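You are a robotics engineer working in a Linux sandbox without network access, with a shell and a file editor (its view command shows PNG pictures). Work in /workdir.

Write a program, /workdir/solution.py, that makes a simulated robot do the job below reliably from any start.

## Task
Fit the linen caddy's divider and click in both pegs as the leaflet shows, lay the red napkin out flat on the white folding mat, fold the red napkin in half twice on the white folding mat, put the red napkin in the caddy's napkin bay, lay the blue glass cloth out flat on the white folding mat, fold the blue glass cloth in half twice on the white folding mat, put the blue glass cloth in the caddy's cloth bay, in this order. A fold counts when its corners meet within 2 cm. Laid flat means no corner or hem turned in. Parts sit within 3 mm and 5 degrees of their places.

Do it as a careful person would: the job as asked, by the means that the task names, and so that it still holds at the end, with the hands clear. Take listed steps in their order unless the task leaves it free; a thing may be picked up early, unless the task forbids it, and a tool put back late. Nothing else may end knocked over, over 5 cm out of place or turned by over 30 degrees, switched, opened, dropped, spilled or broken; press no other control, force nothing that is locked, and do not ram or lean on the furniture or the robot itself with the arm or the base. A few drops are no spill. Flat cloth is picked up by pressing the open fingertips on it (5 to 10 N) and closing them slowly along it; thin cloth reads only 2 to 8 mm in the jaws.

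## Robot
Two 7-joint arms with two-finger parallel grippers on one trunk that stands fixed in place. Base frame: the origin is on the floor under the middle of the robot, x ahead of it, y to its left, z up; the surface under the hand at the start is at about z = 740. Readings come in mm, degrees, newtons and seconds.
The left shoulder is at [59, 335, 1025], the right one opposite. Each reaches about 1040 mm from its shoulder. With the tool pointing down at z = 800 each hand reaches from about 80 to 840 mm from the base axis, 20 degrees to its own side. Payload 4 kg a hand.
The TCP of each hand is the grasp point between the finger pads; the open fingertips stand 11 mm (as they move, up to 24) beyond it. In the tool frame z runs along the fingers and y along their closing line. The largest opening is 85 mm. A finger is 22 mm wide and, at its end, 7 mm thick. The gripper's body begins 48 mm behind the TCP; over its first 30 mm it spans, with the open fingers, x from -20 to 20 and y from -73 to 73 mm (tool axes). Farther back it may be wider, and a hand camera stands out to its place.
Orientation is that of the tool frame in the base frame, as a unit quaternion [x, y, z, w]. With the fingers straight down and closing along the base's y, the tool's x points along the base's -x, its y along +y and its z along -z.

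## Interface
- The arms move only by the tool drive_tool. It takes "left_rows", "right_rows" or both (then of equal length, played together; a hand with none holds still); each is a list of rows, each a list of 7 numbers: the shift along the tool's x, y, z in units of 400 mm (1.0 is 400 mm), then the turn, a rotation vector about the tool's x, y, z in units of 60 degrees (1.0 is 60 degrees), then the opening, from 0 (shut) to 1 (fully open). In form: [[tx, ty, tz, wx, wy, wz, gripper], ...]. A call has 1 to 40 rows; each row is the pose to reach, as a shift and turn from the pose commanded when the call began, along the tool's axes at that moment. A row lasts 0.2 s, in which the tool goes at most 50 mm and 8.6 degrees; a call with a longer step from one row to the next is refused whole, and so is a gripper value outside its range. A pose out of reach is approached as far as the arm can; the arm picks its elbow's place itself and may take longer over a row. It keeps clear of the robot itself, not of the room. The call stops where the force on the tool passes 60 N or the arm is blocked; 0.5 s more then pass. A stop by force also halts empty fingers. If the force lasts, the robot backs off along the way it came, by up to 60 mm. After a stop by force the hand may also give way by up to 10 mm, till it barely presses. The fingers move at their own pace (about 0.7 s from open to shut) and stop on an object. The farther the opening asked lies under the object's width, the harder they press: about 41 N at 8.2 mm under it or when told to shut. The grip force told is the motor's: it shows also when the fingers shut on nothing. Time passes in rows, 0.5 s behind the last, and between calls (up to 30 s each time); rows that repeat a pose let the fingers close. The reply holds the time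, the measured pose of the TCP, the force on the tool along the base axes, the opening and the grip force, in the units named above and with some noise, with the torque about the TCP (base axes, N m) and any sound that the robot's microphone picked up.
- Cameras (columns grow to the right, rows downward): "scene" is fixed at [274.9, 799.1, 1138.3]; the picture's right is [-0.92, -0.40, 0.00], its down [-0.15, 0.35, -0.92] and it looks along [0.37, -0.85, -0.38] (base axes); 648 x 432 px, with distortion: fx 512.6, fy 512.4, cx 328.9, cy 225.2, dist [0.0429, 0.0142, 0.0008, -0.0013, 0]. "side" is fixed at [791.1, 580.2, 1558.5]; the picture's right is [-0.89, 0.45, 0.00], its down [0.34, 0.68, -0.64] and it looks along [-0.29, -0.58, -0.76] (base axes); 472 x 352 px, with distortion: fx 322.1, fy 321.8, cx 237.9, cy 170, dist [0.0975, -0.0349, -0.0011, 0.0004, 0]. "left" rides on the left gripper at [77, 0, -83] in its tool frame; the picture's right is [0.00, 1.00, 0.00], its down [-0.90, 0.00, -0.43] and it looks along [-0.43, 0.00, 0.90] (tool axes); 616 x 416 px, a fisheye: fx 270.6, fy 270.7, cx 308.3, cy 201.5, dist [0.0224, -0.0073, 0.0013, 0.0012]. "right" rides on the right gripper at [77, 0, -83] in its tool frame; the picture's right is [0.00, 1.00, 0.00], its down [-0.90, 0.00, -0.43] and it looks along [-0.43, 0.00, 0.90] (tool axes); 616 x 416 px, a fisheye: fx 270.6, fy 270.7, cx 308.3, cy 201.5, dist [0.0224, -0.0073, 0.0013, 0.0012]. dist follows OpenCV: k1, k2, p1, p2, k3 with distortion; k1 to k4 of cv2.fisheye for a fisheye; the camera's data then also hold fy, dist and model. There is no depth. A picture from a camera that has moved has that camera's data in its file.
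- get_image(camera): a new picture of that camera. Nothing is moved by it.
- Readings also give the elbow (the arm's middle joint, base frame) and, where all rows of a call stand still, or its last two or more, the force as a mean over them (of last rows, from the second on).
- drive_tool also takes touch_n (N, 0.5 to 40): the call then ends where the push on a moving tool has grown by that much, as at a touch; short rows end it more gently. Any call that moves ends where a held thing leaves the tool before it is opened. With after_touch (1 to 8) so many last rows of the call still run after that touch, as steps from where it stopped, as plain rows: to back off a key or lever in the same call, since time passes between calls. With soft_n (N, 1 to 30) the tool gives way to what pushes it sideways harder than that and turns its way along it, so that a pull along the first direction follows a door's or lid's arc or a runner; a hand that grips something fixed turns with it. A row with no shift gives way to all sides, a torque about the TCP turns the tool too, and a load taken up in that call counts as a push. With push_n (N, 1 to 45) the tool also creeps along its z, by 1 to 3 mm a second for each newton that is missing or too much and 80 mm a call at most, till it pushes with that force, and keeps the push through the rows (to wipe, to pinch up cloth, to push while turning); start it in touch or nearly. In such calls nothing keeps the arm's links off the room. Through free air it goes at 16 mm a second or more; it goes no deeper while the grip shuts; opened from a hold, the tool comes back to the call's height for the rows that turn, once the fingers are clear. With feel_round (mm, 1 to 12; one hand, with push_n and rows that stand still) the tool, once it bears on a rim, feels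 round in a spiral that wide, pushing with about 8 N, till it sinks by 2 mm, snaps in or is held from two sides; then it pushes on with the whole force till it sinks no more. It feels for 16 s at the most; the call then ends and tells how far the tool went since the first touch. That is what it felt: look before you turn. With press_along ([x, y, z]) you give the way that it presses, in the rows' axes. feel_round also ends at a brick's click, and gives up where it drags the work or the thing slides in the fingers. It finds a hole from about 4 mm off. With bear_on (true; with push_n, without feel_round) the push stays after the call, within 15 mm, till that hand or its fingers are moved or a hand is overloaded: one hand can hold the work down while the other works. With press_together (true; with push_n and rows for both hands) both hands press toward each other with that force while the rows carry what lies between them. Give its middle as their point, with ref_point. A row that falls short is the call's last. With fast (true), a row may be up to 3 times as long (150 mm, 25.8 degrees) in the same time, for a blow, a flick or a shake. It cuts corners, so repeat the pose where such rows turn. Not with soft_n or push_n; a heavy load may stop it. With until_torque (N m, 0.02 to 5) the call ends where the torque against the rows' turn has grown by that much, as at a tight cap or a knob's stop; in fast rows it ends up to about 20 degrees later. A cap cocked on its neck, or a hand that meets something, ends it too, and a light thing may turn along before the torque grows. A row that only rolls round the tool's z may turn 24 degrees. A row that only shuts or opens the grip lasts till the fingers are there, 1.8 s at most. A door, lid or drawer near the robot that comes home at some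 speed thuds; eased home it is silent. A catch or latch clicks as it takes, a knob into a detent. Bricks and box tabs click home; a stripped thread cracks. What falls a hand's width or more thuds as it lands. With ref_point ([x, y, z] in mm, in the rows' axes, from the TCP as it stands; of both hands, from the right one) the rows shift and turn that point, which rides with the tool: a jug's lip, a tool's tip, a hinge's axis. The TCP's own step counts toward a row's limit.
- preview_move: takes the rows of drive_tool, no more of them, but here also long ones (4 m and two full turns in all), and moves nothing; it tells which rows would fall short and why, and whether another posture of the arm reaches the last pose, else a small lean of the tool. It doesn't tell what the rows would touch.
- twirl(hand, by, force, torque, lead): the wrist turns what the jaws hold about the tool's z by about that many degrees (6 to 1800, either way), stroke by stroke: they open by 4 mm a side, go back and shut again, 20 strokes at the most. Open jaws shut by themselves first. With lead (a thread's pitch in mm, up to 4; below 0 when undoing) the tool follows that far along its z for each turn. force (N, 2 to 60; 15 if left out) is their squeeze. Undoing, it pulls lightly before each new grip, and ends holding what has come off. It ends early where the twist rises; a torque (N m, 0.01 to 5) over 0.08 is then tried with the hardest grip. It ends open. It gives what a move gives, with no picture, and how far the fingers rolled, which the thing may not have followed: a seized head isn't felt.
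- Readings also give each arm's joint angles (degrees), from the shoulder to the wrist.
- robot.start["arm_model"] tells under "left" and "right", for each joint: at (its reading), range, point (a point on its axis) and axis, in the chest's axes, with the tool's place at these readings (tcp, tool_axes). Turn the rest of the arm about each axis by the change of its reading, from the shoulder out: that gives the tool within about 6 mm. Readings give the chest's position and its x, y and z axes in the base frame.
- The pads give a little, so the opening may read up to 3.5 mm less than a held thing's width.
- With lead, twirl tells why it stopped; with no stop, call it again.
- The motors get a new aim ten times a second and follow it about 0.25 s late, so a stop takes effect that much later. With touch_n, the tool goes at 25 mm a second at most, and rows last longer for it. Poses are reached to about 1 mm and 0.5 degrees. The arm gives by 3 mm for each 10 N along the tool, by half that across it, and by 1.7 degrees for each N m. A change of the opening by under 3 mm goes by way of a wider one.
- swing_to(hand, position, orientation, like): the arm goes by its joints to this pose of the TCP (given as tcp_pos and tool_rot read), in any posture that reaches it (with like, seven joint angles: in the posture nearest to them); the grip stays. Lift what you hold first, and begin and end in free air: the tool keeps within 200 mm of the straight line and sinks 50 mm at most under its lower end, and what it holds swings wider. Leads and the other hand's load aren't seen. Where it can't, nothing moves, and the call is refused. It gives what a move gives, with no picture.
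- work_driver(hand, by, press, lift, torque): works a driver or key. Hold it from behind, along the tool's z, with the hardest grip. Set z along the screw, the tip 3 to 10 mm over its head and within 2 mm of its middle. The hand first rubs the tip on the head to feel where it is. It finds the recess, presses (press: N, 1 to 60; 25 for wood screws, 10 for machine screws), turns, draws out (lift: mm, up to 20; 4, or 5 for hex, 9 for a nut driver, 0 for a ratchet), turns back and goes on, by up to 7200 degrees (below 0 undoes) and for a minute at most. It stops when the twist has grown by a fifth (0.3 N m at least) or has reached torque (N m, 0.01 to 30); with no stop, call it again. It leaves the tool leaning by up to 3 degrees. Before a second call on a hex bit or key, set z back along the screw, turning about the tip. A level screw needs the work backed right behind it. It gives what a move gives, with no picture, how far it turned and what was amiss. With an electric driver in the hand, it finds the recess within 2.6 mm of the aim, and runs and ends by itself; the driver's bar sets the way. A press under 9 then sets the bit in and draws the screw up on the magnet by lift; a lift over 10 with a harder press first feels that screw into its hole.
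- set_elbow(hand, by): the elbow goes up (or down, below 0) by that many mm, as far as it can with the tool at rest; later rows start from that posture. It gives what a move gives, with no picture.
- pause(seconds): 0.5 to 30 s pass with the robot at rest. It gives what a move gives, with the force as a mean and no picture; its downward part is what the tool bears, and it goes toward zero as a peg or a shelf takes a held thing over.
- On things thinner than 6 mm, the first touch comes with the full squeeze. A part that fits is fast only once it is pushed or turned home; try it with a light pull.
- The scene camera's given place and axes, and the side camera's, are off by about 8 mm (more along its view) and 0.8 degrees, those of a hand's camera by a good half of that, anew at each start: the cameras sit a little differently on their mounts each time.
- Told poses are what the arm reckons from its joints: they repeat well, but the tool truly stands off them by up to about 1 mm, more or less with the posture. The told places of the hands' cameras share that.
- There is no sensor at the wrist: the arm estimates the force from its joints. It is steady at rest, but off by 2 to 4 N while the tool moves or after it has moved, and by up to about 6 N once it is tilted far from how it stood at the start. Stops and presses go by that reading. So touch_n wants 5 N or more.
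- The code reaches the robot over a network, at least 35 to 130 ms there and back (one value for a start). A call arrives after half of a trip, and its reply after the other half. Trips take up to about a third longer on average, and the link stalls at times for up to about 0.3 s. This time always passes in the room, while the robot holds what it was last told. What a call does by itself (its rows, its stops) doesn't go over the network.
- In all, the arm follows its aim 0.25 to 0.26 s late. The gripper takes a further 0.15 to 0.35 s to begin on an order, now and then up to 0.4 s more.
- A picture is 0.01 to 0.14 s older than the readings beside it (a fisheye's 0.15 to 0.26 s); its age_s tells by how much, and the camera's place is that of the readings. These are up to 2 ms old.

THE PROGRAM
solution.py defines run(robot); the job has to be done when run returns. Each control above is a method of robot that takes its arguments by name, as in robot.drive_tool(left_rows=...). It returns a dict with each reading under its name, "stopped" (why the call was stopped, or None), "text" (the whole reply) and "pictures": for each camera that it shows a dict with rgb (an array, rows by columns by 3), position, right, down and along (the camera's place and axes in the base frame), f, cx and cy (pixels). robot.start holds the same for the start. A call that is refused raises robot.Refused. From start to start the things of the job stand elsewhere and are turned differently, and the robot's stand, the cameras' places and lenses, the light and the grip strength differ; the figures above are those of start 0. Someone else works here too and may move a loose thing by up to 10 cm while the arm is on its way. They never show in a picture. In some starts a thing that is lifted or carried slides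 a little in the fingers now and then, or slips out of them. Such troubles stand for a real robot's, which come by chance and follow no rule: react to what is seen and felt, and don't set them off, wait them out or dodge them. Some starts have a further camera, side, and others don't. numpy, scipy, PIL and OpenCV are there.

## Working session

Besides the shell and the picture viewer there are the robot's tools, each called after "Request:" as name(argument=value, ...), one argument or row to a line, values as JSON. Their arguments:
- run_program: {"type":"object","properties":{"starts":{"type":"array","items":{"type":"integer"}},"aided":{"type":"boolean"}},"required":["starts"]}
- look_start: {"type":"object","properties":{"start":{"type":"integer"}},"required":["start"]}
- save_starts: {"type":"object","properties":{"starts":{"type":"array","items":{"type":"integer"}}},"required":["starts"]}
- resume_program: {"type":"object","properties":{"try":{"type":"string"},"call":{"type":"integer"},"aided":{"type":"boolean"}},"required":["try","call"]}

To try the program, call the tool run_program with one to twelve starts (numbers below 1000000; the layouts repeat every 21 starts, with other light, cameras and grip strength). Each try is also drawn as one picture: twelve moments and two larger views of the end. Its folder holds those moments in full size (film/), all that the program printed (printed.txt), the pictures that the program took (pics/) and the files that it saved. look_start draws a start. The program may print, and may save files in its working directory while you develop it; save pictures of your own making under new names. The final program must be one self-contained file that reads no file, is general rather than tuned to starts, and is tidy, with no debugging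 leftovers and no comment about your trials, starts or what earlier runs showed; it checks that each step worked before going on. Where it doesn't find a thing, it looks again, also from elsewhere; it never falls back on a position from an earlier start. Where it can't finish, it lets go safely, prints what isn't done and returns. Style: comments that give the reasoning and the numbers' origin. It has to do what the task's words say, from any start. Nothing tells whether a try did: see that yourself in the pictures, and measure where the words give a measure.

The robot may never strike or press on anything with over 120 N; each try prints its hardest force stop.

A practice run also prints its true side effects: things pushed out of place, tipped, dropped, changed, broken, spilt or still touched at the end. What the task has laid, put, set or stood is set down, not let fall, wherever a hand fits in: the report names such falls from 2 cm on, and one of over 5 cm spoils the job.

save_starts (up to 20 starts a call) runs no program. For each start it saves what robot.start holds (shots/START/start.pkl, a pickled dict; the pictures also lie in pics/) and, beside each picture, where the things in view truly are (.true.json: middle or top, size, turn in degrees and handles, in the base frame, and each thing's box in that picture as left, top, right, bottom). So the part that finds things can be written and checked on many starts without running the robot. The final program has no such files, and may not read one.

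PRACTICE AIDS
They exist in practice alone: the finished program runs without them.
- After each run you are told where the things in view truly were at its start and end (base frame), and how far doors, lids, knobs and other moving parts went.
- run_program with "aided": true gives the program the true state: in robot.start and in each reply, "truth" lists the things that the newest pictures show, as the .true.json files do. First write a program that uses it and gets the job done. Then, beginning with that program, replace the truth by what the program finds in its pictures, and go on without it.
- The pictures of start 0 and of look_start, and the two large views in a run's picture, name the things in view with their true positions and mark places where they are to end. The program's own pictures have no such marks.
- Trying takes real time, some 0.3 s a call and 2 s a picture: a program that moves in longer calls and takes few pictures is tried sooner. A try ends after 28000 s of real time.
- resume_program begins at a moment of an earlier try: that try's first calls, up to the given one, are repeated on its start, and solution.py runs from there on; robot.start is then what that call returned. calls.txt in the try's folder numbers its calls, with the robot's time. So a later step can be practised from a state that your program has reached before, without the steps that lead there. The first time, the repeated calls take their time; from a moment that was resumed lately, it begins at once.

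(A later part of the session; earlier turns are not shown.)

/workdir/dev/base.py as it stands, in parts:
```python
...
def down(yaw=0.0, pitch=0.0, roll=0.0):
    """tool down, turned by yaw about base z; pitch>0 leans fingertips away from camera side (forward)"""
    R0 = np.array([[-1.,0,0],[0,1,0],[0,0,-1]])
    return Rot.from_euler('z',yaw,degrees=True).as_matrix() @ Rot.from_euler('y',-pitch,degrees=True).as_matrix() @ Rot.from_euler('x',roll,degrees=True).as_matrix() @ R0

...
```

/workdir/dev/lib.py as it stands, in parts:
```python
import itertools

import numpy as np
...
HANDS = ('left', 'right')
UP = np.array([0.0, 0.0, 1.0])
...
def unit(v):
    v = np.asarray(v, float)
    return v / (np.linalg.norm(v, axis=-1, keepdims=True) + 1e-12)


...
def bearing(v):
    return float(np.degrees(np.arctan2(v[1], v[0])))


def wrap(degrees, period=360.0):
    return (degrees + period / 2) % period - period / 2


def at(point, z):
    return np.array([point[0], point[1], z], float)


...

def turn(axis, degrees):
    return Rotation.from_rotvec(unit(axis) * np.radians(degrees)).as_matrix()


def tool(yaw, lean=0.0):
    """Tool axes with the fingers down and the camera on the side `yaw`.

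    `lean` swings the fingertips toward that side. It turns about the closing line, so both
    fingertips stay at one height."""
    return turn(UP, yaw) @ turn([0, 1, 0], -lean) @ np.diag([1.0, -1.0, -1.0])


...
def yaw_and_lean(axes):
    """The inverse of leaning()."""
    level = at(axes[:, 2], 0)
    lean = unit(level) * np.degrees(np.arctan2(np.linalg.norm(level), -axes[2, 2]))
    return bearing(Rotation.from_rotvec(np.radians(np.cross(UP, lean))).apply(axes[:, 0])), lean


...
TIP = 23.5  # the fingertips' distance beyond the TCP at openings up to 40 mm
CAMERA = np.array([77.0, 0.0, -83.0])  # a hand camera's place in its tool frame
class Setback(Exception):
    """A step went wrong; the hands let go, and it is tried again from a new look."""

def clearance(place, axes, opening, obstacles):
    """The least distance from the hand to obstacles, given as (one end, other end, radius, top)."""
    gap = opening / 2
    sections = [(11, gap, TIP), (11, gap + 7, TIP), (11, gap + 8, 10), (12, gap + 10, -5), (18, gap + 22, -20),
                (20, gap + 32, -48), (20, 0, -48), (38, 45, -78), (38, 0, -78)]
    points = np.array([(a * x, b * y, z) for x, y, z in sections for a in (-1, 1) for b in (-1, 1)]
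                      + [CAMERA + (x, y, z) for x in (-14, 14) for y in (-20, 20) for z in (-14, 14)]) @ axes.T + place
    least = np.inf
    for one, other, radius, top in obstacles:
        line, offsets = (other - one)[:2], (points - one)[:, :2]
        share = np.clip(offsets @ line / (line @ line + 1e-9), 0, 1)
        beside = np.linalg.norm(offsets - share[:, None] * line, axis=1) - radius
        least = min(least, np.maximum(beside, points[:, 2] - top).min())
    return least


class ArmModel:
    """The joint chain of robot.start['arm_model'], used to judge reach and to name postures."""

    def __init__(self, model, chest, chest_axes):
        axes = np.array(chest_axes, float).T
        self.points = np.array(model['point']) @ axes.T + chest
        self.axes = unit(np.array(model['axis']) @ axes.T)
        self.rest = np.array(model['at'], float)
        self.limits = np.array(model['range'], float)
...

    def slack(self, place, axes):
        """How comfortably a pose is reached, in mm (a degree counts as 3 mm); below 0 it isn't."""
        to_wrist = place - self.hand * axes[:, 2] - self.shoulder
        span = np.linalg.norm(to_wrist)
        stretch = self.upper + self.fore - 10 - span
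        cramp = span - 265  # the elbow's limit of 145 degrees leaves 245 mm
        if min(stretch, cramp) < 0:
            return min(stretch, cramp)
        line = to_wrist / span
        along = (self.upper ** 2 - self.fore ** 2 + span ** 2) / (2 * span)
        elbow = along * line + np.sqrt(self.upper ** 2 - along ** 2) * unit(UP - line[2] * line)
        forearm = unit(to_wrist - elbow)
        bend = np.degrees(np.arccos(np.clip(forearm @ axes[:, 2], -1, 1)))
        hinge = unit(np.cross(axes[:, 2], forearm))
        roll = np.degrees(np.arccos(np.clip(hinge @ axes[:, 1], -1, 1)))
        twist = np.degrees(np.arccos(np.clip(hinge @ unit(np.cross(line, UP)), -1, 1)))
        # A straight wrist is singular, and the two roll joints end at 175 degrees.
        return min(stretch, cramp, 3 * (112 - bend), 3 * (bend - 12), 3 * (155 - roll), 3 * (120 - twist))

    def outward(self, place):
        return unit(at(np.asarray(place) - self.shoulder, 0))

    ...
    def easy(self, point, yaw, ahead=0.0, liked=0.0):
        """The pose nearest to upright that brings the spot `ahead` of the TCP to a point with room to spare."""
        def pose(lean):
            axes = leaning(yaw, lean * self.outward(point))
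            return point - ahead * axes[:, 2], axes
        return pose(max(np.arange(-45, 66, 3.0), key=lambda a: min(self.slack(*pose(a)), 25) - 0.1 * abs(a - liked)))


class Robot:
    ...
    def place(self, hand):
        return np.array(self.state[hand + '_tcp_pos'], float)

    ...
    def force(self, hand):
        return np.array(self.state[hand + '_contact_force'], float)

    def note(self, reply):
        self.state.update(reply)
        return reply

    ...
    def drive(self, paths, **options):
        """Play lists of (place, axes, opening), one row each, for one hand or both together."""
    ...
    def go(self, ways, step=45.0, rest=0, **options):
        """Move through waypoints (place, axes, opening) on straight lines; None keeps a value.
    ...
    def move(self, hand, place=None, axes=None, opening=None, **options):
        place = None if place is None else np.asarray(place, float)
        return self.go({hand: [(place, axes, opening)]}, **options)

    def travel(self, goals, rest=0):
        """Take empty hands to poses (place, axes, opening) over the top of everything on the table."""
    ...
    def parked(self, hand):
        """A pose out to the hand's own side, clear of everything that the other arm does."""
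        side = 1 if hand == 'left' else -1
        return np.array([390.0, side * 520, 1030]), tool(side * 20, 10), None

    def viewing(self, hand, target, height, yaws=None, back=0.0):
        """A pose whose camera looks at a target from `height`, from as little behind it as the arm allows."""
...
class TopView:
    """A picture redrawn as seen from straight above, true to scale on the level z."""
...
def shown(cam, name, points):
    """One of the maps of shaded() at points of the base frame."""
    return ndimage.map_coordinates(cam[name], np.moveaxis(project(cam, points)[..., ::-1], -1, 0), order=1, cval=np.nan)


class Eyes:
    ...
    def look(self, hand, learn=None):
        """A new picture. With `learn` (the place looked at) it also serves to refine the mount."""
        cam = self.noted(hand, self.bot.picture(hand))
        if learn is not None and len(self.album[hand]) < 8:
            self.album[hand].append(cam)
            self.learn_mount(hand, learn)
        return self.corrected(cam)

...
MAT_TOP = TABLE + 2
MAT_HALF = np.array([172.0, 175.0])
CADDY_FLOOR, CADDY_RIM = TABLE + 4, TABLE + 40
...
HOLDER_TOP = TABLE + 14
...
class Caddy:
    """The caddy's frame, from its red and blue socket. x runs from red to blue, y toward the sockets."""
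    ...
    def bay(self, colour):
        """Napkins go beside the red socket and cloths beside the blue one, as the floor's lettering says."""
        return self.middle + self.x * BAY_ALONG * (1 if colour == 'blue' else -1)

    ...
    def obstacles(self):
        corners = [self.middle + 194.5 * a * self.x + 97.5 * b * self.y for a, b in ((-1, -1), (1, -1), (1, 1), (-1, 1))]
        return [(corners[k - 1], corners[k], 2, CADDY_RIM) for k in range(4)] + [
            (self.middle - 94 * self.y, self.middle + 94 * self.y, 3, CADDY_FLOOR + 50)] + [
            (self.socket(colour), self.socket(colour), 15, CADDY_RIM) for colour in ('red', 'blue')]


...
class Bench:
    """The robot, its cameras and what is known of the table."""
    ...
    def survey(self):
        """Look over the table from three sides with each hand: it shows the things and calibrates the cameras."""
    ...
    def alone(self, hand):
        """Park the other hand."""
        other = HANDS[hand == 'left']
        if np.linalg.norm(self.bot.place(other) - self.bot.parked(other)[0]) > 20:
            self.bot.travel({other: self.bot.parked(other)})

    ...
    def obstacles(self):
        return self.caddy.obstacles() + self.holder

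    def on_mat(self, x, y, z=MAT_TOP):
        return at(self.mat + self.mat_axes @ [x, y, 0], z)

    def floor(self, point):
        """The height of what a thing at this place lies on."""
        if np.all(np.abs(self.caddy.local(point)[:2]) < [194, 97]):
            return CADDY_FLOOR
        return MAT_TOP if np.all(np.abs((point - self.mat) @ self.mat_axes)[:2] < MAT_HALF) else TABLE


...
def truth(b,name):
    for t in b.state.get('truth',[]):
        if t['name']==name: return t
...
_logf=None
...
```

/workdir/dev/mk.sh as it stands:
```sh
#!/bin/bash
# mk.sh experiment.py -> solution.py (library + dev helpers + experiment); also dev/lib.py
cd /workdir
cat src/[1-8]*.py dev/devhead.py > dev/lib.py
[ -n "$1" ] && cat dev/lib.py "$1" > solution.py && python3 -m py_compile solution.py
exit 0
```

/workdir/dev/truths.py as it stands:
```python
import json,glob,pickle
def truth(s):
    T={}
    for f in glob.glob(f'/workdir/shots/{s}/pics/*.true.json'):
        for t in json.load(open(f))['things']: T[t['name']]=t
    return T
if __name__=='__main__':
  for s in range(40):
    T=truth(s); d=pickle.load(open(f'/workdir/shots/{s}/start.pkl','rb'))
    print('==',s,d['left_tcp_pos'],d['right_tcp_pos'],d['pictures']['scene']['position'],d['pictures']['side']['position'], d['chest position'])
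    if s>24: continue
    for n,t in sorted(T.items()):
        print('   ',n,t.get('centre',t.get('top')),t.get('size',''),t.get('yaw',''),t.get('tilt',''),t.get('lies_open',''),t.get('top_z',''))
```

View /workdir/view/a.png

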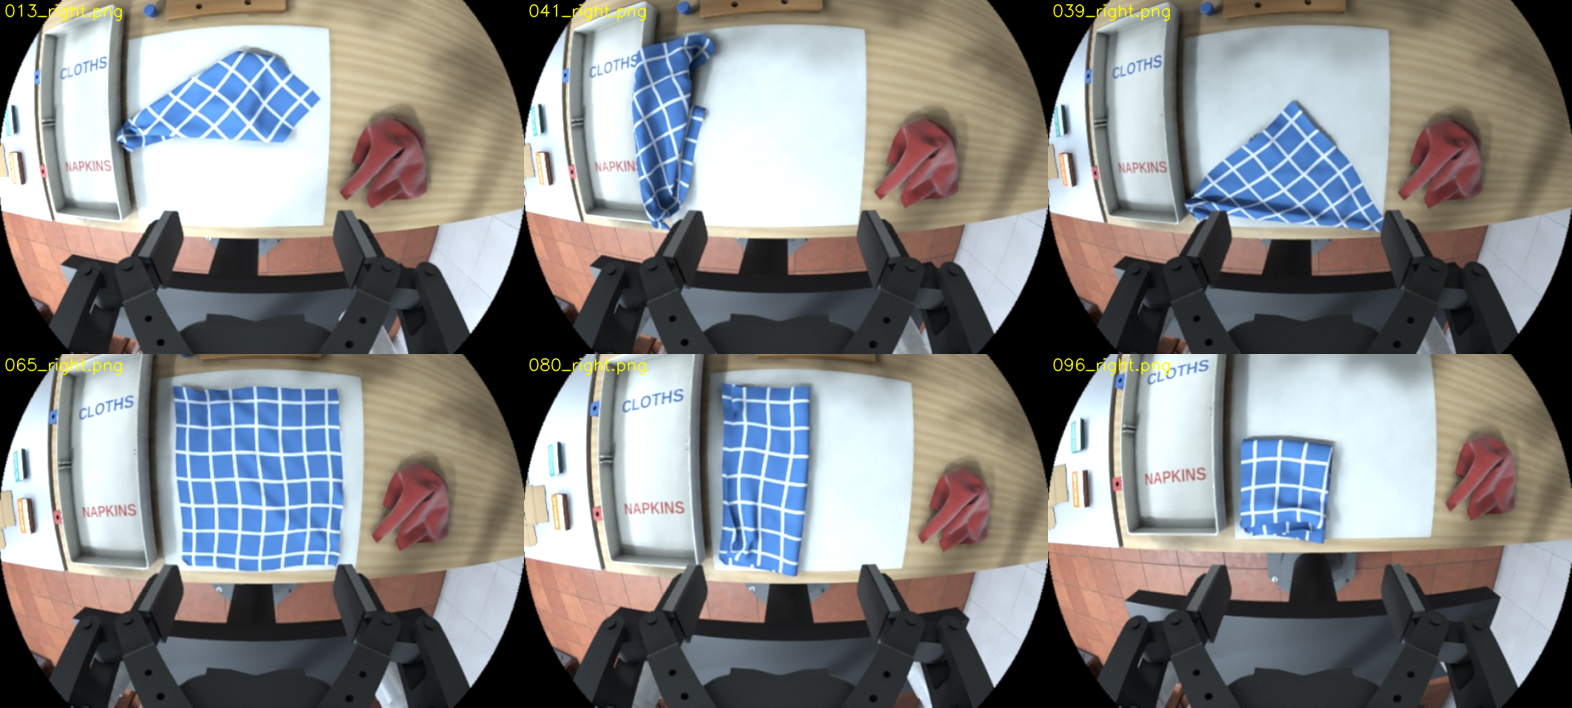

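```bash
cd /workdir; python3 - <<'E'
import re
p='src/10_geometry.py'; s=open(p).read()
s=s.replace("import itertools\n","import collections\nimport itertools\n")
s=s.replace('''def turn(axis, degrees):
    return Rotation.from_rotvec(unit(axis) * np.radians(degrees)).as_matrix()
''','''def length(v):
    return np.linalg.norm(v, axis=-1)


def angle(a, b):
    return np.degrees(np.arccos(np.clip((unit(a) * unit(b)).sum(-1), -1, 1)))


def turn(axis, degrees):
    return Rotation.from_rotvec(unit(axis) * np.radians(degrees)[..., None]).as_matrix()
''')
open(p,'w').write(s)
p='src/20_motion.py'; s=open(p).read()
a=s.index('def clearance'); b=s.index('class ArmModel')
s=s[:a]+'''def clearance(place, axes, opening, obstacles):
    """The least distance from the hand to obstacles, given as (one end, other end, radius, top)."""
    gap = opening / 2
    sections = [(11, gap, TIP), (11, gap + 7, TIP), (11, gap + 8, 10), (12, gap + 10, -5), (18, gap + 22, -20),
                (20, gap + 32, -48), (20, 0, -48), (38, 45, -78), (38, 0, -78)]
    points = np.array([(a * x, b * y, z) for x, y, z in sections for a in (-1, 1) for b in (-1, 1)]
                      + [CAMERA + (x, y, z) for x in (-14, 14) for y in (-20, 20) for z in (-14, 14)])
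    points = points @ np.swapaxes(axes, -1, -2) + place[..., None, :]
    least = np.full(place.shape[:-1], np.inf)
    for one, other, radius, top in obstacles:
        line, offsets = (other - one)[:2], (points - one)[..., :2]
        share = np.clip(offsets @ line / (line @ line + 1e-9), 0, 1)
        beside = length(offsets - share[..., None] * line) - radius
        least = np.minimum(least, np.maximum(beside, points[..., 2] - top).min(-1))
    return least


'''+s[b:]
a=s.index('    def slack'); b=s.index('    def outward')
s=s[:a]+'''    def elbow(self, wrist):
        """Where the elbow is when it stays on top."""
        span, line = length(wrist - self.shoulder)[..., None], unit(wrist - self.shoulder)
        along = np.clip((self.upper ** 2 - self.fore ** 2 + span ** 2) / (2 * span), -self.upper, self.upper)
        return self.shoulder + along * line + np.sqrt(self.upper ** 2 - along ** 2) * unit(UP - line[..., 2:] * line)

    def slack(self, place, axes):
        """How comfortably poses are reached, in mm (a degree counts as 3 mm); below 0 they aren't."""
        wrist = place - self.hand * axes[..., 2]
        span, forearm = length(wrist - self.shoulder), wrist - self.elbow(wrist)
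        bend, hinge = angle(forearm, axes[..., 2]), np.cross(axes[..., 2], forearm)
        roll, twist = angle(hinge, axes[..., 1]), angle(hinge, np.cross(wrist - self.shoulder, UP))
        # The elbow's limit of 145 degrees leaves a span of 245 mm, a straight wrist is singular,
        # and the two roll joints end at 175 degrees.
        return np.minimum.reduce([self.upper + self.fore - 10 - span, span - 255, 3 * (112 - bend), 3 * (bend - 12),
                                  3 * (160 - roll), 3 * (120 - twist)])

    def balls(self, place, axes):
        """The arm at a pose as balls (x, y, z, radius): fingers, knuckles, camera, hand and links."""
        hand = np.array([(0, 20, 10, 14), (0, -20, 10, 14), (0, 32, -35, 22), (0, -32, -35, 22), (*CAMERA, 25)]
                        + [(0, 0, -z, 45) for z in range(100, 311, 70)], float)
        hand[:, :3] = hand[:, :3] @ axes.T + place
        elbow = self.elbow(hand[-1, :3])
        links = np.r_[np.linspace(hand[-1, :3], elbow, 6), np.linspace(elbow, self.shoulder, 7)]
        return np.r_[hand, np.insert(links, 3, 48, axis=1)]

'''+s[b:]
s=s.replace('''    def note(self, reply):''','''    def tips(self, hand):
        return self.place(hand) + TIP * self.axes(hand)[:, 2]

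    def gap(self, left, right):
        """The room between the two arms at these poses."""
        a, b = self.arm['left'].balls(*left[:2]), self.arm['right'].balls(*right[:2])
        return (length(a[:, None, :3] - b[:, :3]) - a[:, 3:] - b[:, 3]).min()

    def note(self, reply):''')
open(p,'w').write(s)
E
cat > src/70_outline.py <<'E'


# ---------------------------------------------------------------- seeing cloth

CLOTH_SIDES = {'red': np.array([280.0, 280.0]), 'blue': np.array([263.0, 303.0])}  # measured lying flat

Vertex = collections.namedtuple('Vertex', 'index point inward angle')


class Outline:
    """A cloth's outline from above: points 2 mm apart, counter-clockwise."""

    def __init__(self, rim, whole):
        self.whole = whole
        flat = rim[:, :2].astype(np.float32)
        if cv2.contourArea(flat, oriented=True) < 0:
            rim = rim[::-1]
        run = np.r_[0, np.cumsum(length(np.diff(rim, axis=0, append=rim[:1])))]
        self.rim = np.stack([np.interp(np.arange(0, run[-1], 2), run[:-1], values, period=run[-1]) for values in rim.T], -1)
        self.area = cv2.contourArea(flat)
        box = cv2.boxPoints(cv2.minAreaRect(flat))
        self.box = np.insert(box if cv2.contourArea(box, oriented=True) > 0 else box[::-1], 2, rim[0, 2], axis=1).astype(float)
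        self.middle = self.box.mean(0)

    def vertices(self):
        """The convex bends of the outline, judged over 24 mm each way."""
        before, after = (np.roll(self.rim, shift, 0) - self.rim for shift in (12, -12))
        angles = np.where(np.cross(after, before)[:, 2] > 0, angle(before, after), 180)
        return [Vertex(k, self.rim[k], unit(unit(before[k]) + unit(after[k])), angles[k])
                for k in np.flatnonzero((angles == ndimage.minimum_filter1d(angles, 21, mode='wrap')) & (angles < 150))]

    def stretch(self, first, last):
        return np.roll(self.rim, -first, 0)[:(last - first) % len(self.rim) + 1]

    def waviness(self, first, last):
        """How far the outline between two of its points strays from the straight line."""
        part = self.stretch(first, last)
        return length(np.cross(part - part[0], unit(part[-1] - part[0]))).max()

    def quadrangle(self):
        """The corners where lines through the middles of its four sides meet, and how far from each the cloth ends."""
        ends = [int(length(self.rim - corner).argmin()) for corner in self.box]
        lines = []
        for k in range(4):
            part = self.stretch(ends[k - 1], ends[k])
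            part = part[len(part) // 8:len(part) - len(part) // 8, :2] if len(part) > 8 else self.box[[k - 1, k], :2]
            dx, dy, x, y = cv2.fitLine(part.astype(np.float32), cv2.DIST_HUBER, 2, 0.01, 0.01).ravel()
            lines.append((dy, -dx, dx * y - dy * x))
        meets = np.cross(lines, np.roll(lines, -1, 0))
        corners = np.c_[meets[:, :2] / (meets[:, 2:] + 1e-9), self.box[:, 2]]
        return corners, np.array([length(self.rim - corner).min() for corner in corners])


def outline_in(cam, colour, centre, allowed, z=MAT_TOP + 2):
    """The largest patch of a colour where `allowed` holds, or None if it is too small for a cloth."""
    view = TopView(cam, centre, 330, z)
    patch = ((np.nan_to_num(shown(cam, colour, view.grid)) > 0.5) & allowed(view.grid)).astype(np.uint8)
    # The glass cloth's white stripes are 6 mm wide.
    patch = cv2.morphologyEx(patch, cv2.MORPH_CLOSE, cv2.getStructuringElement(cv2.MORPH_ELLIPSE, (13, 13)))
    patch = cv2.morphologyEx(patch, cv2.MORPH_OPEN, np.ones((3, 3)))
    rim = max(cv2.findContours(patch, cv2.RETR_EXTERNAL, cv2.CHAIN_APPROX_NONE)[0], key=cv2.contourArea, default=None)
    if rim is None or cv2.contourArea(rim) < 4000:
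        return None
    columns, rows = rim[:, 0].T
    whole = ndimage.binary_erosion(view.seen, iterations=4)[rows, columns].all()
    return Outline(ndimage.gaussian_filter1d(view.points(rim[:, 0]), 1.5, axis=0, mode='wrap'), whole)


def see_cloth(bench, colour, around):
    """The cloth's outline from straight above. It is sought around a point first, then all over the table."""
    bot = bench.bot

    def on_table(points):
        # The floor tiles, which are red too, show beyond the table's edge, 25 mm before the mat.
        x, y, _ = np.moveaxis((points - bench.mat) @ bench.mat_axes, -1, 0)
        return (x > -MAT_HALF[0] - 22) & (x < 330) & (bench.caddy.local(points)[..., 1] < 95)

    for target in [around] + [bench.on_mat(x, y) for x, y in ((0, -350), (0, 0), (30, 290), (50, -620))]:
        for _ in range(3):
            hand = 'right' if target[1] < 130 else 'left'
            other = HANDS[hand == 'left']
            bot.travel({hand: bot.viewing(hand, target, 330), other: bot.parked(other)}, rest=2)
            cam = bench.eyes.look(hand)
            outline = outline_in(cam, colour, target, on_table)
            sketch(bench, colour, cam, outline, target)  #DEV
            if outline is None:
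                break
            if outline.whole and length((outline.middle - target)[:2]) < 130:
                return outline
            target = outline.middle
        else:
            return outline
    raise Setback('the %s cloth is not to be seen' % colour)
E
cat > src/75_hands.py <<'E'


# ---------------------------------------------------------------- handling cloth

# A point of a hand's course. `tips` are places for the fingertips' lowest point, all with the same
# tool axes; the fingers close along `way`; `pitch` puts the wrist ahead along it, and each degree
# that reach takes from the pitch costs `firm`.
Station = collections.namedtuple('Station', 'tips way pitch firm opening')
# A pinch: the outer finger lands `outside` an edge and sweeps `width` mm along `inward`.
Grip = collections.namedtuple('Grip', 'edge inward width outside')

HEM = (38, 6)  # width and outside for one layer; each further pair of layers wants 5 mm more
CORNER = (34, 2)
WIPE = 42.0
LEANS = np.arange(-44, 45, 4.0)


def pinch_station(bench, grip):
    """The outer finger is 2 to 3 mm the lower one, so that it scrapes under every layer."""
    middle = grip.edge + (grip.width / 2 - grip.outside) * grip.inward
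    return Station([at(middle, bench.floor(middle))], grip.inward, -4 * (grip.outside > 3), 4, grip.width)


def release_station(tips, way):
    """A pinched hem stands upright in the jaws; pitched ahead, it falls forward when they open."""
    return Station([tips, tips + WIPE * way], way, 15, 0.8, 20)


def hand_options(bench, hand, course, facing):
    """For each lean about the closing line: its cost and the poses along a course."""
    total, chosen = 0.1 * np.abs(LEANS) + 0.012 * LEANS ** 2, []
    for tips, way, pitch, firm, opening in course:
        changes = np.arange(-60, 61, 4.0) if firm < 1 else np.arange(-4, 5, 2.0)
        axes = turn(np.cross(UP, way), pitch + changes) @ tool(bearing(way) + 90 * facing, LEANS)[:, None]
        offsets = -TIP * axes[..., 2] + (np.abs(axes[..., 2, :2]) @ [11, opening / 2 + 4])[..., None] * UP
        cost = firm * np.abs(changes)
        for point in tips:
            cost = cost + 3 * np.maximum(6 - bench.bot.arm[hand].slack(point + offsets, axes), 0)
            if point[2] < CADDY_FLOOR + 60:
                cost = cost + 8 * np.maximum(3 - clearance(point + offsets, axes, opening, bench.obstacles()), 0)
        best = np.arange(len(LEANS)), cost.argmin(1)
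        total = total + cost[best]
        chosen.append([(tips[0] + offset, rot, None) for offset, rot in zip(offsets[best], axes[best])])
    return list(zip(total, zip(*chosen)))


def plan(bench, courses, facings=None):
    """The cheapest poses along one or two hands' courses that keep the arms apart, and their cost.

    A facing is 1 for the camera left of the way and -1 for right. Each hand keeps one lean
    throughout, since a change would twist the cloth in the jaws."""
    options = [sorted((option for facing in ((1, -1) if facings is None else facings[hand])
                       for option in hand_options(bench, hand, course, facing)), key=lambda option: option[0])[:30]
               for hand, course in courses.items()]
    for choice in sorted(itertools.product(*options), key=lambda choice: sum(cost for cost, _ in choice)):
        poses = {hand: list(option[1]) for hand, option in zip(courses, choice)}
        if len(poses) == 1 or all(bench.bot.gap(*pair) > 28 for pair in zip(poses['left'], poses['right'])):
            return sum(cost for cost, _ in choice), poses
    return np.inf, None


def holding(bot, hand):
    """Empty jaws read up to 1 mm, one layer of cloth 1.8 mm or more."""
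    return bot.asked[hand] == 0 and bot.opening(hand) > 1.3


def pinch(bench, grips, poses):
    """Press the open fingertips down and close them slowly; the inner finger stays where it is."""
    bot = bench.bot
    for hand in set(HANDS) - set(grips):
        bench.alone(HANDS[hand == 'left'])
    bot.travel({h: (poses[h][0] + 70 * UP, poses[h][1], grip.width) for h, grip in grips.items()})
    bot.go({h: [(poses[h][0] + rise * UP, poses[h][1], None) for rise in (14, 5)] for h in grips}, step=30, rest=1)
    # A row that only shuts would last till the fingers are there, hence the 0.3 mm to and fro.
    shares = np.r_[0, 0, np.linspace(0, 1, 12), 1]
    bot.drive({h: [(bot.place(h) + (grip.width / 2 * share + 0.3 * (k % 2)) * grip.inward, bot.axes(h), grip.width * (1 - share))
                    for k, share in enumerate(shares)] for h, grip in grips.items()}, push_n=7)
    print('  pinched', {h: (bot.opening(h), bot.tips(h).round(), round(float(length(yaw_and_lean(bot.axes(h))[1])))) for h in grips}, bot.state['stopped'])  #DEV
    if not all(holding(bot, h) for h in grips):
        raise Setback('the fingers missed the cloth')


def release(bench, hands, way):
    """Open while moving on, so that the rear finger stays behind the hem and then strokes it down."""
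    bot = bench.bot
    if not all(holding(bot, h) for h in hands):
        raise Setback('the cloth slid from the fingers')
    starts = {h: bot.place(h) for h in hands}
    bot.drive({h: [(starts[h] + ahead * way, bot.axes(h), 20) for ahead in (0, 2.5, 5, 7.5, 10, 10)] for h in hands})
    bot.go({h: [(starts[h] + WIPE * way + rise * UP, None, None) for rise in (0, 24, 60)] for h in hands}, step=12)


def facing_of(bot, hand, way):
    return (1 if np.cross(way, bot.axes(hand)[:, 0])[2] > 0 else -1,)


def drag(bench, hand):
    """Let the cloth hang from one hand and lay it out along the mat's diagonal; a corner trails."""
    bot = bench.bot
    start, end = bench.on_mat(140, -215), bench.on_mat(-125, 110)
    way = unit(end - start)
    # The longest hang is the diagonal, 400 mm.
    course = [Station([start + (end - start) * share + rise * UP], way, 0, 0.1, 0)
              for share, rise in ((0, 400), (0.1, 330), (0.5, 150), (0.85, 40))]
    poses = plan(bench, {hand: course + [Station([end + 10 * UP], way, 0, 0.3, 30)]})[1][hand]
    bot.go({hand: [(at(bot.place(hand), max(bot.place(hand)[2], 1000)), bot.arm[hand].easy(
        at(bot.place(hand), 1000), yaw_and_lean(bot.axes(hand))[0])[1], None), poses[0]]}, rest=2)
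    bot.go({hand: poses[1:]}, step=35)
    head = bot.tips(hand)
    bot.go({hand: [(None, None, 30)] * 2 + [(bot.place(hand) + 60 * UP, None, 30)]})
    return head, way


def put_down(bench):
    """After a setback: lay down whatever cloth is still held, and lift the hands clear."""
    bot = bench.bot
    high = [h for h in HANDS if holding(bot, h) and bot.tips(h)[2] > CADDY_RIM][-1:]
    free = [h for h in HANDS if h not in high]
    bot.go({h: [(None, None, max(bot.asked[h], 30))] * 2 for h in free})
    bot.travel({h: bot.parked(h) for h in free})
    for hand in high:
        drag(bench, hand)


def curtain(bench, depth, span, hang):
    """Courses that lay a curtain on the mat toward the robot, its pinched line ending `depth` before the middle."""
    way = -bench.mat_axes[:, 0]
    # The hand on the caddy's side stays 45 mm from its wall.
    aside = min(-2, 145 - span / 2)
    courses = {}
    for hand, side in (('left', 1), ('right', -1)):
        def tips(x, rise):
            return bench.on_mat(x, aside + side * span / 2, MAT_TOP + rise)
        # The hem touches down short of the holder, and from then on the hands go faster ahead than down.
        courses[hand] = [Station([tips(x, rise)], way, 5, 0.1, 0) for x, rise in (
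            (165, hang + 35), (160, hang + 8), (95, hang - 35), (45 - depth, 55))] + [release_station(tips(-depth, 6), way)]
    return courses


def spread(bench, grips, poses, size):
    """Lift the cloth by two pinches, pull it taut between them and lay it out. Returns the span."""
    bot = bench.bot
    pinch(bench, grips, poses)
    line = bot.tips('left') - bot.tips('right')
    span = length(line[:2])
    # Each camera keeps pointing to or from the other hand, so the corners aren't twisted.
    facings = {h: (-1 if bot.axes(h)[:, 0] @ line > 0 else 1,) for h in HANDS}
    hem = grips['left'].outside > 3

    def hanging(span, rise):
        poses = plan(bench, {h: course[:1] for h, course in curtain(bench, 0, span, rise).items()}, facings)[1]
        if poses is None:
            raise Setback('the arms would meet')
        return poses

    rise = size[1] + 15 if hem else 320
    bot.go({h: [(bot.place(h) + 110 * UP, None, None)] + pose for h, pose in hanging(span - 10 * (not hem), rise).items()},
           step=40, rest=2)
    if not hem:
        # The force reading shifts by a few newtons whenever the arms start to move, so the first step sets its zero.
        across, zero = bench.mat_axes[:, 1], None
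        while span < length(size):
            span = length((bot.tips('left') - bot.tips('right'))[:2]) + 10
            bot.go({h: [(bot.place(h) + side * 5 * across, None, None)] for h, side in zip(HANDS, (1, -1))})
            pull = (bot.force('right') - bot.force('left')) @ across / 2
            zero = pull if zero is None else zero
            print('   span %.0f pull %.1f' % (span, pull - zero), end='')  #DEV
            if pull - zero > 3:
                span -= 1.2 * (pull - zero) + 3
                break
    if not all(holding(bot, h) for h in HANDS):
        raise Setback('the cloth slid from the fingers')
    held = grips['left'].width - grips['left'].outside if hem else 12
    drop = size[1] if hem else np.clip(size.prod() / (span + 2 * held), 200, 320)
    poses = plan(bench, curtain(bench, min(drop / 2, 152) - held - 3 if drop > 230 else 130, span, drop - held), facings)[1]
    if poses is None:
        raise Setback('the arms would meet')
    cloth_probe(bench, 'hanging span %.0f' % span)  #DEV
    bot.go(poses, step=30)
    heads = [bot.tips(h) for h in HANDS]
    release(bench, HANDS, -bench.mat_axes[:, 0])
    return heads, span
E
cat > src/80_cloth.py <<'E'


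# ---------------------------------------------------------------- laying flat

def pair_plan(bench, grips):
    """Which hand takes which of two grips: cost, grips and poses by hand."""
    best = np.inf, None, None
    for one, other in (grips, grips[::-1]):
        line = one.edge - other.edge
        if unit(line) @ bench.mat_axes[:, 1] > -0.15:
            # Cameras that face each other need 230 mm between the hands.
            facings = {h: (1, -1) if length(line) > 270 else (1 if np.cross(grip.inward, away)[2] > 0 else -1,)
                       for h, grip, away in (('left', one, line), ('right', other, -line))}
            if 270 >= length(line) > 170:
                facings[HANDS[int(line[0] > 0)]] = (1, -1)
            cost, poses = plan(bench, {'left': [pinch_station(bench, one)], 'right': [pinch_station(bench, other)]}, facings)
            if cost < best[0]:
                best = cost, {'left': one, 'right': other}, {h: poses[h][0] for h in HANDS}
    return best


def hem_grips(one, other, inset, layers=1):
    """Two pinches on the hem that runs counter-clockwise from one corner to the other."""
    along = unit(other - one)
    return [Grip(point, np.cross(UP, along), HEM[0] + 5 * (layers // 2), HEM[1]) for point in (one + inset * along, other - inset * along)]


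def flaws(outline, size):
    """By how many mm the outline falls short of a flat rectangle: at each corner, along each side, in each length."""
    corners, gaps = outline.quadrangle()
    ends = [int(length(outline.rim - corner).argmin()) for corner in corners]
    waves = np.array([outline.waviness(ends[k - 1], ends[k]) for k in range(4)])
    sides = length(corners - np.roll(corners, 1, 0))
    wanted = min((np.tile(size, 2), np.tile(size[::-1], 2)), key=lambda wanted: np.abs(wanted - sides).sum())
    return corners, gaps, waves, wanted - sides


def corner_odds(outline, trail):
    """The outline's vertices with the chance that each is a corner of the cloth.

    A crease meets a hem at 90 degrees or more, so a sharper vertex is a corner unless a pinch made
    it. What trails last behind the hands hung lowest, and that is always a corner."""
    vertices, odds = outline.vertices(), []
    for vertex in vertices:
        chance = np.interp(vertex.angle, (95, 115, 150), (0.85, 0.35, 0.05))
        if trail is None:
            chance *= 0.6
        else:
            heads, way = trail
            if vertex.point @ way < (outline.rim @ way).min() + 12:
                chance = max(chance, np.interp(vertex.angle, (110, 150), (0.95, 0.5)))
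            for head, was in heads:
                if length((vertex.point - head)[:2]) < 50:
                    chance = was * np.interp(vertex.angle, (110, 150), (1, 0.5))
        odds.append(chance)
    return vertices, odds


def spreading_moves(outline, size, trail, rng):
    """Ways to take the cloth with both hands, as (promise, grips, their odds of being corners, size as it hangs)."""
    moves = []
    if outline.area > 0.8 * size.prod():
        corners, gaps, waves, short = flaws(outline, size)
        for k in range(4):
            # The cleanest hem goes on top, and the rest falls open below it.
            blemish = gaps[k - 1] + gaps[k] + waves[k] + max(short[k], 0)
            moves.append((1.6 - blemish / 60, hem_grips(corners[k - 1], corners[k], 40), (0.9, 0.9),
                          size if abs(length(corners[k] - corners[k - 1]) + short[k] - size[0]) < 1 else size[::-1]))
    vertices, odds = corner_odds(outline, trail)
    for (a, p), (b, q) in itertools.combinations(zip(vertices, odds), 2):
        apart = length(a.point - b.point)
        if apart < 140:
            continue
        match = np.interp(min(np.abs(apart + 6 - size)), (12, 35), (1, 0))
        straight = min(outline.waviness(a.index, b.index), outline.waviness(b.index, a.index)) < 14
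        # Two neighbouring corners end the search; one corner and any other point bring its neighbour to light.
        neighbours = 0 if apart > size.max() + 15 else 0.55 + 0.3 * match + 0.15 * straight
        both = max(p * q, 0.5 * match * max(p, q))
        promise = both * neighbours + 0.3 * max(p, q) * (1 - both * neighbours)
        moves.append((promise, [Grip(v.point, v.inward, *CORNER) for v in (a, b)], (p, q), size))
        if match > 0.7 and straight and max(a.angle, b.angle) < 115 and min(a.angle, b.angle) > 65:
            first, last = (a, b) if outline.waviness(a.index, b.index) < 14 else (b, a)
            moves.append((promise + 0.05, hem_grips(first.point, last.point, 35), (p, q),
                          size if np.abs(apart + 6 - size).argmin() == 0 else size[::-1]))
    # A little chance keeps a move that fails from being chosen for ever.
    return sorted(moves, key=lambda move: -move[0] * rng.uniform(0.9, 1.1))


def is_flat(bench, outline, size):
    """Flat, square to the mat, and with room on the mat for a finger outside each hem."""
    if outline.area < 0.9 * size.prod():
        return False
    corners, gaps, waves, short = flaws(outline, size)
    local = (corners - bench.mat) @ bench.mat_axes
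    print('  flat? gaps', gaps, 'waves', waves, 'short', short, 'local', local[:, :2].round().tolist())  #DEV
    return (gaps.max() < 11 and waves.max() < 12 and short.max() < 14 and np.all(np.abs(local[:, :2]) < MAT_HALF - 6)
            and abs(wrap(bearing(local[1] - local[0]), 90)) < 10)


def drag_by_a_corner(bench, outline, trail, rng):
    """Take the likeliest corner that a hand reaches, and drag the cloth over the mat by it."""
    options = []
    for vertex, chance in zip(*corner_odds(outline, trail)):
        for hand, veer in itertools.product(HANDS, (0, -30, 30)):
            grip = Grip(vertex.point, turn(UP, veer) @ vertex.inward, 40, 2)
            cost, poses = plan(bench, {hand: [pinch_station(bench, grip)]})
            options.append((cost + 0.1 * abs(veer) + 10 * (hand == 'left') - 40 * chance * rng.uniform(0.8, 1.2),
                            hand, grip, poses[hand][0], chance))
    if not options:
        raise Setback('the cloth shows no corner')
    _, hand, grip, pose, chance = min(options, key=lambda option: option[0])
    mark(bench, 'drag', [grip], [chance])  #DEV
    pinch(bench, {hand: grip}, {hand: pose})
    head, way = drag(bench, hand)
    return [(head, chance)], way


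def spread_once(bench, outline, size, trail, rng):
    """The most promising move that the arms can make. Returns where the hands let go, and their way."""
    if length((outline.middle - bench.mat)[:2]) < 200:
        for promise, grips, odds, hanging in spreading_moves(outline, size, trail, rng)[:8]:
            for veers in [(0, 0)] + [(a, b) for a in (25, -25) for b in (25, -25)] * (grips[0].outside < 3):
                veered = [grip._replace(inward=turn(UP, veer) @ grip.inward) for grip, veer in zip(grips, veers)]
                cost, taken, poses = pair_plan(bench, veered)
                if cost < 45:
                    mark(bench, 'pair %.2f cost %.0f' % (promise, cost), veered, odds)  #DEV
                    heads, _ = spread(bench, taken, poses, hanging)
                    return list(zip(heads, odds if taken['left'] is veered[0] else odds[::-1])), -bench.mat_axes[:, 0]
    return drag_by_a_corner(bench, outline, trail, rng)


def lay_flat(bench, colour, around):
    size, trail, rng = CLOTH_SIDES[colour], None, np.random.default_rng(len(bench.eyes.album['left']) + int(bench.bot.state['time_s']))
    for _ in range(ROUNDS):
        outline = see_cloth(bench, colour, around)
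        if is_flat(bench, outline, size):
            return outline
        try:
            trail, around = spread_once(bench, outline, size, trail, rng), bench.mat
        except Setback as trouble:
            print('Laying out the %s cloth: %s.' % (colour, trouble))
            put_down(bench)
            trail, around = None, outline.middle
    raise Setback("the %s cloth won't lie flat" % colour)


# ---------------------------------------------------------------- folding

def fold(bench, outline, ways, layers):
    """Lay one hem on the opposite one, along whichever of the ways the arms reach best."""
    bot = bench.bot
    corners, options = outline.quadrangle()[0], []
    for k in range(4):
        inset = 45 if layers == 1 else 28
        grips = hem_grips(corners[k - 1], corners[k], inset, layers)
        goals = hem_grips(corners[k - 3], corners[k - 2], inset, layers)[::-1]
        way = grips[0].inward
        if max(way @ wanted for wanted in ways) < 0.8:
            continue
        courses = []
        for grip, goal in zip(grips, goals):
            # What stands up in the jaws reaches ahead again when stroked down, and the stroke adds 3 mm.
            held = grip.width - grip.outside
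            start, end = at(grip.edge + held * way, MAT_TOP), at(goal.edge + (held + 3) * goal.inward, MAT_TOP + 6 + 2 * layers)
            # The arc stays a tenth inside the half circle about the crease, so the lower layer isn't lifted.
            arc = [Station([start + (end - start) * s + 0.45 * length(end - start) * np.sin(np.pi * s) ** 0.8 * UP],
                           way, 19 * s - 4, 0.15, 0) for s in np.arange(1, 8) / 8]
            courses.append([pinch_station(bench, grip)] + arc + [release_station(end, way)])
        rims = [np.abs((grip.edge - (grip.outside + 2) * way - bench.mat) @ bench.mat_axes)[:2] - MAT_HALF for grip in grips]
        for order in (HANDS, HANDS[::-1]):
            if unit(grips[order.index('left')].edge - grips[order.index('right')].edge) @ bench.mat_axes[:, 1] > -0.5:
                cost, poses = plan(bench, dict(zip(order, courses)))
                options.append((cost + 20 * max(np.max(rims), 0), dict(zip(order, grips)), poses, way))
    print('  fold options', [(round(o[0]), o[3].round(), o[1]['left'].edge.round()) for o in options])  #DEV
    cost, grips, poses, way = min(options, key=lambda option: option[0])
    if poses is None:
        raise Setback('the arms would meet')
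    pinch(bench, grips, {h: poses[h][0] for h in HANDS})
    bot.go({h: poses[h][1:] for h in HANDS}, step=25, rest=1)
    cloth_probe(bench, 'over')  #DEV
    release(bench, HANDS, way)
    return way


def stow(bench, colour, outline, way):
    """Take the packet by its open edge, which lies along `way`, and lay it into its bay."""
    bot, caddy = bench.bot, bench.caddy
    corners = outline.quadrangle()[0]
    k = max(range(4), key=lambda k: (corners[k - 1] + corners[k]) @ way)
    cost, grips, poses = pair_plan(bench, hem_grips(corners[k - 1], corners[k], 26, 4))
    if poses is None:
        raise Setback('the arms would meet')
    pinch(bench, grips, poses)
    line = bot.tips('left') - bot.tips('right')
    way = -caddy.x if caddy.x[0] > 0 else caddy.x
    end = length(corners[k] - corners[k - 3]) / 2 - (grips['left'].width - grips['left'].outside) - 2
    courses = {}
    for hand, side in zip(HANDS, (1, -1)):
        middle = caddy.bay(colour) + side * length(line[:2]) / 2 * np.cross(way, UP)
        courses[hand] = [Station([middle + ahead * way + rise * UP], way, 15, 0.2, 0) for ahead, rise in (
            (-45, 185), (-50, 120), (0, 88), (end - 4, 40))] + [release_station(middle + end * way + 11 * UP, way)]
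    cost, poses = plan(bench, courses, {h: facing_of(bot, h, way) for h in HANDS})
    print('  stow cost', cost)  #DEV
    if poses is None:
        raise Setback('the arms would meet')
    inward = grips['left'].inward
    bot.go({h: [(bot.place(h) + ahead * inward + rise * UP, None, None) for ahead, rise in ((15, 50), (30, 108), (30, 188))]
            + poses[h][:1] for h in HANDS}, step=25, rest=2)
    cloth_probe(bench, 'above bay')  #DEV
    bot.go({h: poses[h][1:] for h in HANDS}, step=15, rest=1)
    cloth_probe(bench, 'down')  #DEV
    release(bench, HANDS, way)


def do_cloth(bench, colour):
    x, y, _ = bench.mat_axes.T
    bench.colour = colour  #DEV
    outline = lay_flat(bench, colour, bench.on_mat(0, -350))
    checkpoint(bench, 'flat')  #DEV
    fold(bench, outline, (y, -y), 1)
    outline = see_cloth(bench, colour, bench.mat)
    checkpoint(bench, 'once')  #DEV
    way = fold(bench, outline, (x, -x), 2)
    outline = see_cloth(bench, colour, outline.middle)
    checkpoint(bench, 'twice')  #DEV
    stow(bench, colour, outline, way)
    see_cloth(bench, colour, bench.caddy.bay(colour))
ROUNDS = 8
E
cat >> dev/devhead.py <<'E'
def log(*a,end='\n'):
    global _logf
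    if _logf is None: _logf=open('log.txt','w')
    _logf.write(' '.join(str(x) for x in a)+end); _logf.flush()
print=log
_NAMES={'red':'red napkin','blue':'blue glass cloth'}
_n=[0]; _last={}
def cloth_truth(bench):
    t=truth(bench.bot,_NAMES[bench.colour]) if 'truth' in bench.bot.state else None
    return t
def spreads(c):
    d=lambda i,j:int(np.linalg.norm(c[i]-c[j]))
    return [d(0,1),d(1,2),d(2,3),d(3,0),d(0,2),d(1,3)]
def cloth_probe(bench,tag):
    t=cloth_truth(bench)
    if t:
        c=np.array(t['own_corners']); print('  TRUTH',tag,'t=%.0f'%bench.bot.state['time_s'],(c-at(bench.mat,742)).astype(int).tolist(),'open',t['lies_open'],'top',int(t['top_z'])-742,'d',spreads(c))
def sketch(bench,colour,cam,outline,target):
    _n[0]+=1; bench.colour=colour
    v=TopView(cam,target,260,744,1.0); im=np.ascontiguousarray(v.rgb[::-1,::-1,::-1])
    px=lambda p:(int(round(519-(p[1]-v.origin[1]))),int(round(519-(p[0]-v.origin[0]))))
    t=cloth_truth(bench)
    if outline is not None:
        for p in outline.rim[::3]: cv2.circle(im,px(p),0,(0,255,0),-1)
    if t:
        for k,p in enumerate(t['own_corners']): cv2.circle(im,px(p),4,(0,255,255),1); cv2.putText(im,'%d:%d'%(k,p[2]-742),(px(p)[0]+5,px(p)[1]),0,0.5,(0,0,0),1)
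    cv2.putText(im,'%d t%.0f %s'%(_n[0],bench.bot.state['time_s'],t and t['lies_open']),(5,25),0,0.8,(255,0,255),2)
    _last.update(im=im,px=px,name='look%02d.jpg'%_n[0]); cv2.imwrite(_last['name'],im)
    pickle.dump(dict(colour=colour,rim=outline and outline.rim,truth=t,mat=bench.mat,cam={k:x for k,x in cam.items() if k not in ('red','blue','white','grey','light')},tint=bench.eyes.tint[cam['hand']],target=target),open('look%02d.pkl'%_n[0],'wb'))
    print('LOOK',_n[0],colour,outline and 'area %.2f box %s whole %s'%(outline.area/CLOTH_SIDES[colour].prod(),length(outline.box-np.roll(outline.box,1,0))[:2],outline.whole)); cloth_probe(bench,'')
def mark(bench,tag,grips,odds):
    t=cloth_truth(bench); near=[]
    for g in grips:
        cv2.arrowedLine(_last['im'],_last['px'](g.edge-g.outside*g.inward),_last['px'](g.edge+(g.width-g.outside)*g.inward),(255,0,255),2)
        if t: d=length((np.array(t['own_corners'])-g.edge)[:,:2]); near.append((int(d.argmin()),int(d.min())))
    cv2.putText(_last['im'],tag,(5,510),0,0.7,(255,0,255),2); cv2.imwrite(_last['name'],_last['im'])
    print(' MOVE',tag,'hem' if grips[0].outside>3 else '',np.round(odds,2).tolist(),near)
def checkpoint(bench,tag):
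    api=bench.bot.api; ov=bench.overview; al=bench.eyes.album; st=bench.bot.state
    bench.bot.api=None; bench.overview=[]; bench.eyes.album={h:[None]*8 for h in HANDS}; bench.bot.state={k:v for k,v in st.items() if k!='pictures'}
    d={k:v for k,v in bench.__dict__.items() if k not in ('bot','eyes','caddy')}
    pickle.dump(dict(bench=d,caddy=bench.caddy.__dict__,error=bench.eyes.error,tint=bench.eyes.tint,arm_model=st['arm_model']),open('bench.pkl','wb'))
    bench.bot.api=api; bench.overview=ov; bench.eyes.album=al; bench.bot.state=st
    print('CHECKPOINT',tag,'t',st['time_s'],'real %.0f'%(time.time()-_t0))
_t0=time.time()
def restored(robot,folder):
    d=pickle.load(open('/workdir/runs/%s/bench.pkl'%folder,'rb')); robot.start.setdefault('arm_model',d['arm_model']); robot.start.setdefault('pictures',{})
    bench=Bench(robot); bench.__dict__.update(d['bench']); bench.caddy=Caddy.__new__(Caddy); bench.caddy.__dict__.update(d['caddy'])
    bench.eyes.error,bench.eyes.tint=d['error'],d['tint']; bench.eyes.album={h:[None]*8 for h in HANDS}
    return bench
E
cat > dev/e24.py <<'E'
import traceback
def run(robot):
    bench=Bench(robot); bench.survey()
    for f,a in ((fit_divider,()),(fit_peg_home,('blue',)),(fit_peg_home,('red',))):
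        try: f(bench,*a)
        except Setback as e: print('SETBACK',e)
    checkpoint(bench,'parts')
    for colour in ('red',):
        try: do_cloth(bench,colour)
        except Setback as e: print('SETBACK',e); put_down(bench)
    checkpoint(bench,'end')
E
cat > dev/fake.py <<'E'
"""A kinematic stand-in for the robot: checks that the planning code runs, and the poses' slack."""
import sys,pickle; sys.path.insert(0,'/workdir/dev')
import numpy as np, lib
from lib import *
from truths import truth as true_things
print=lib.print=lib._print
class Api:
    Refused=KeyError
    def __init__(s,start):
        s.start=pickle.load(open('/workdir/shots/%d/start.pkl'%start,'rb')); s.st=dict(s.start); s.worst=(1e9,1e9); s.bot=None
    def drive_tool(s,left_rows=None,right_rows=None,**k):
        P={}
        for h,rows in (('left',left_rows),('right',right_rows)):
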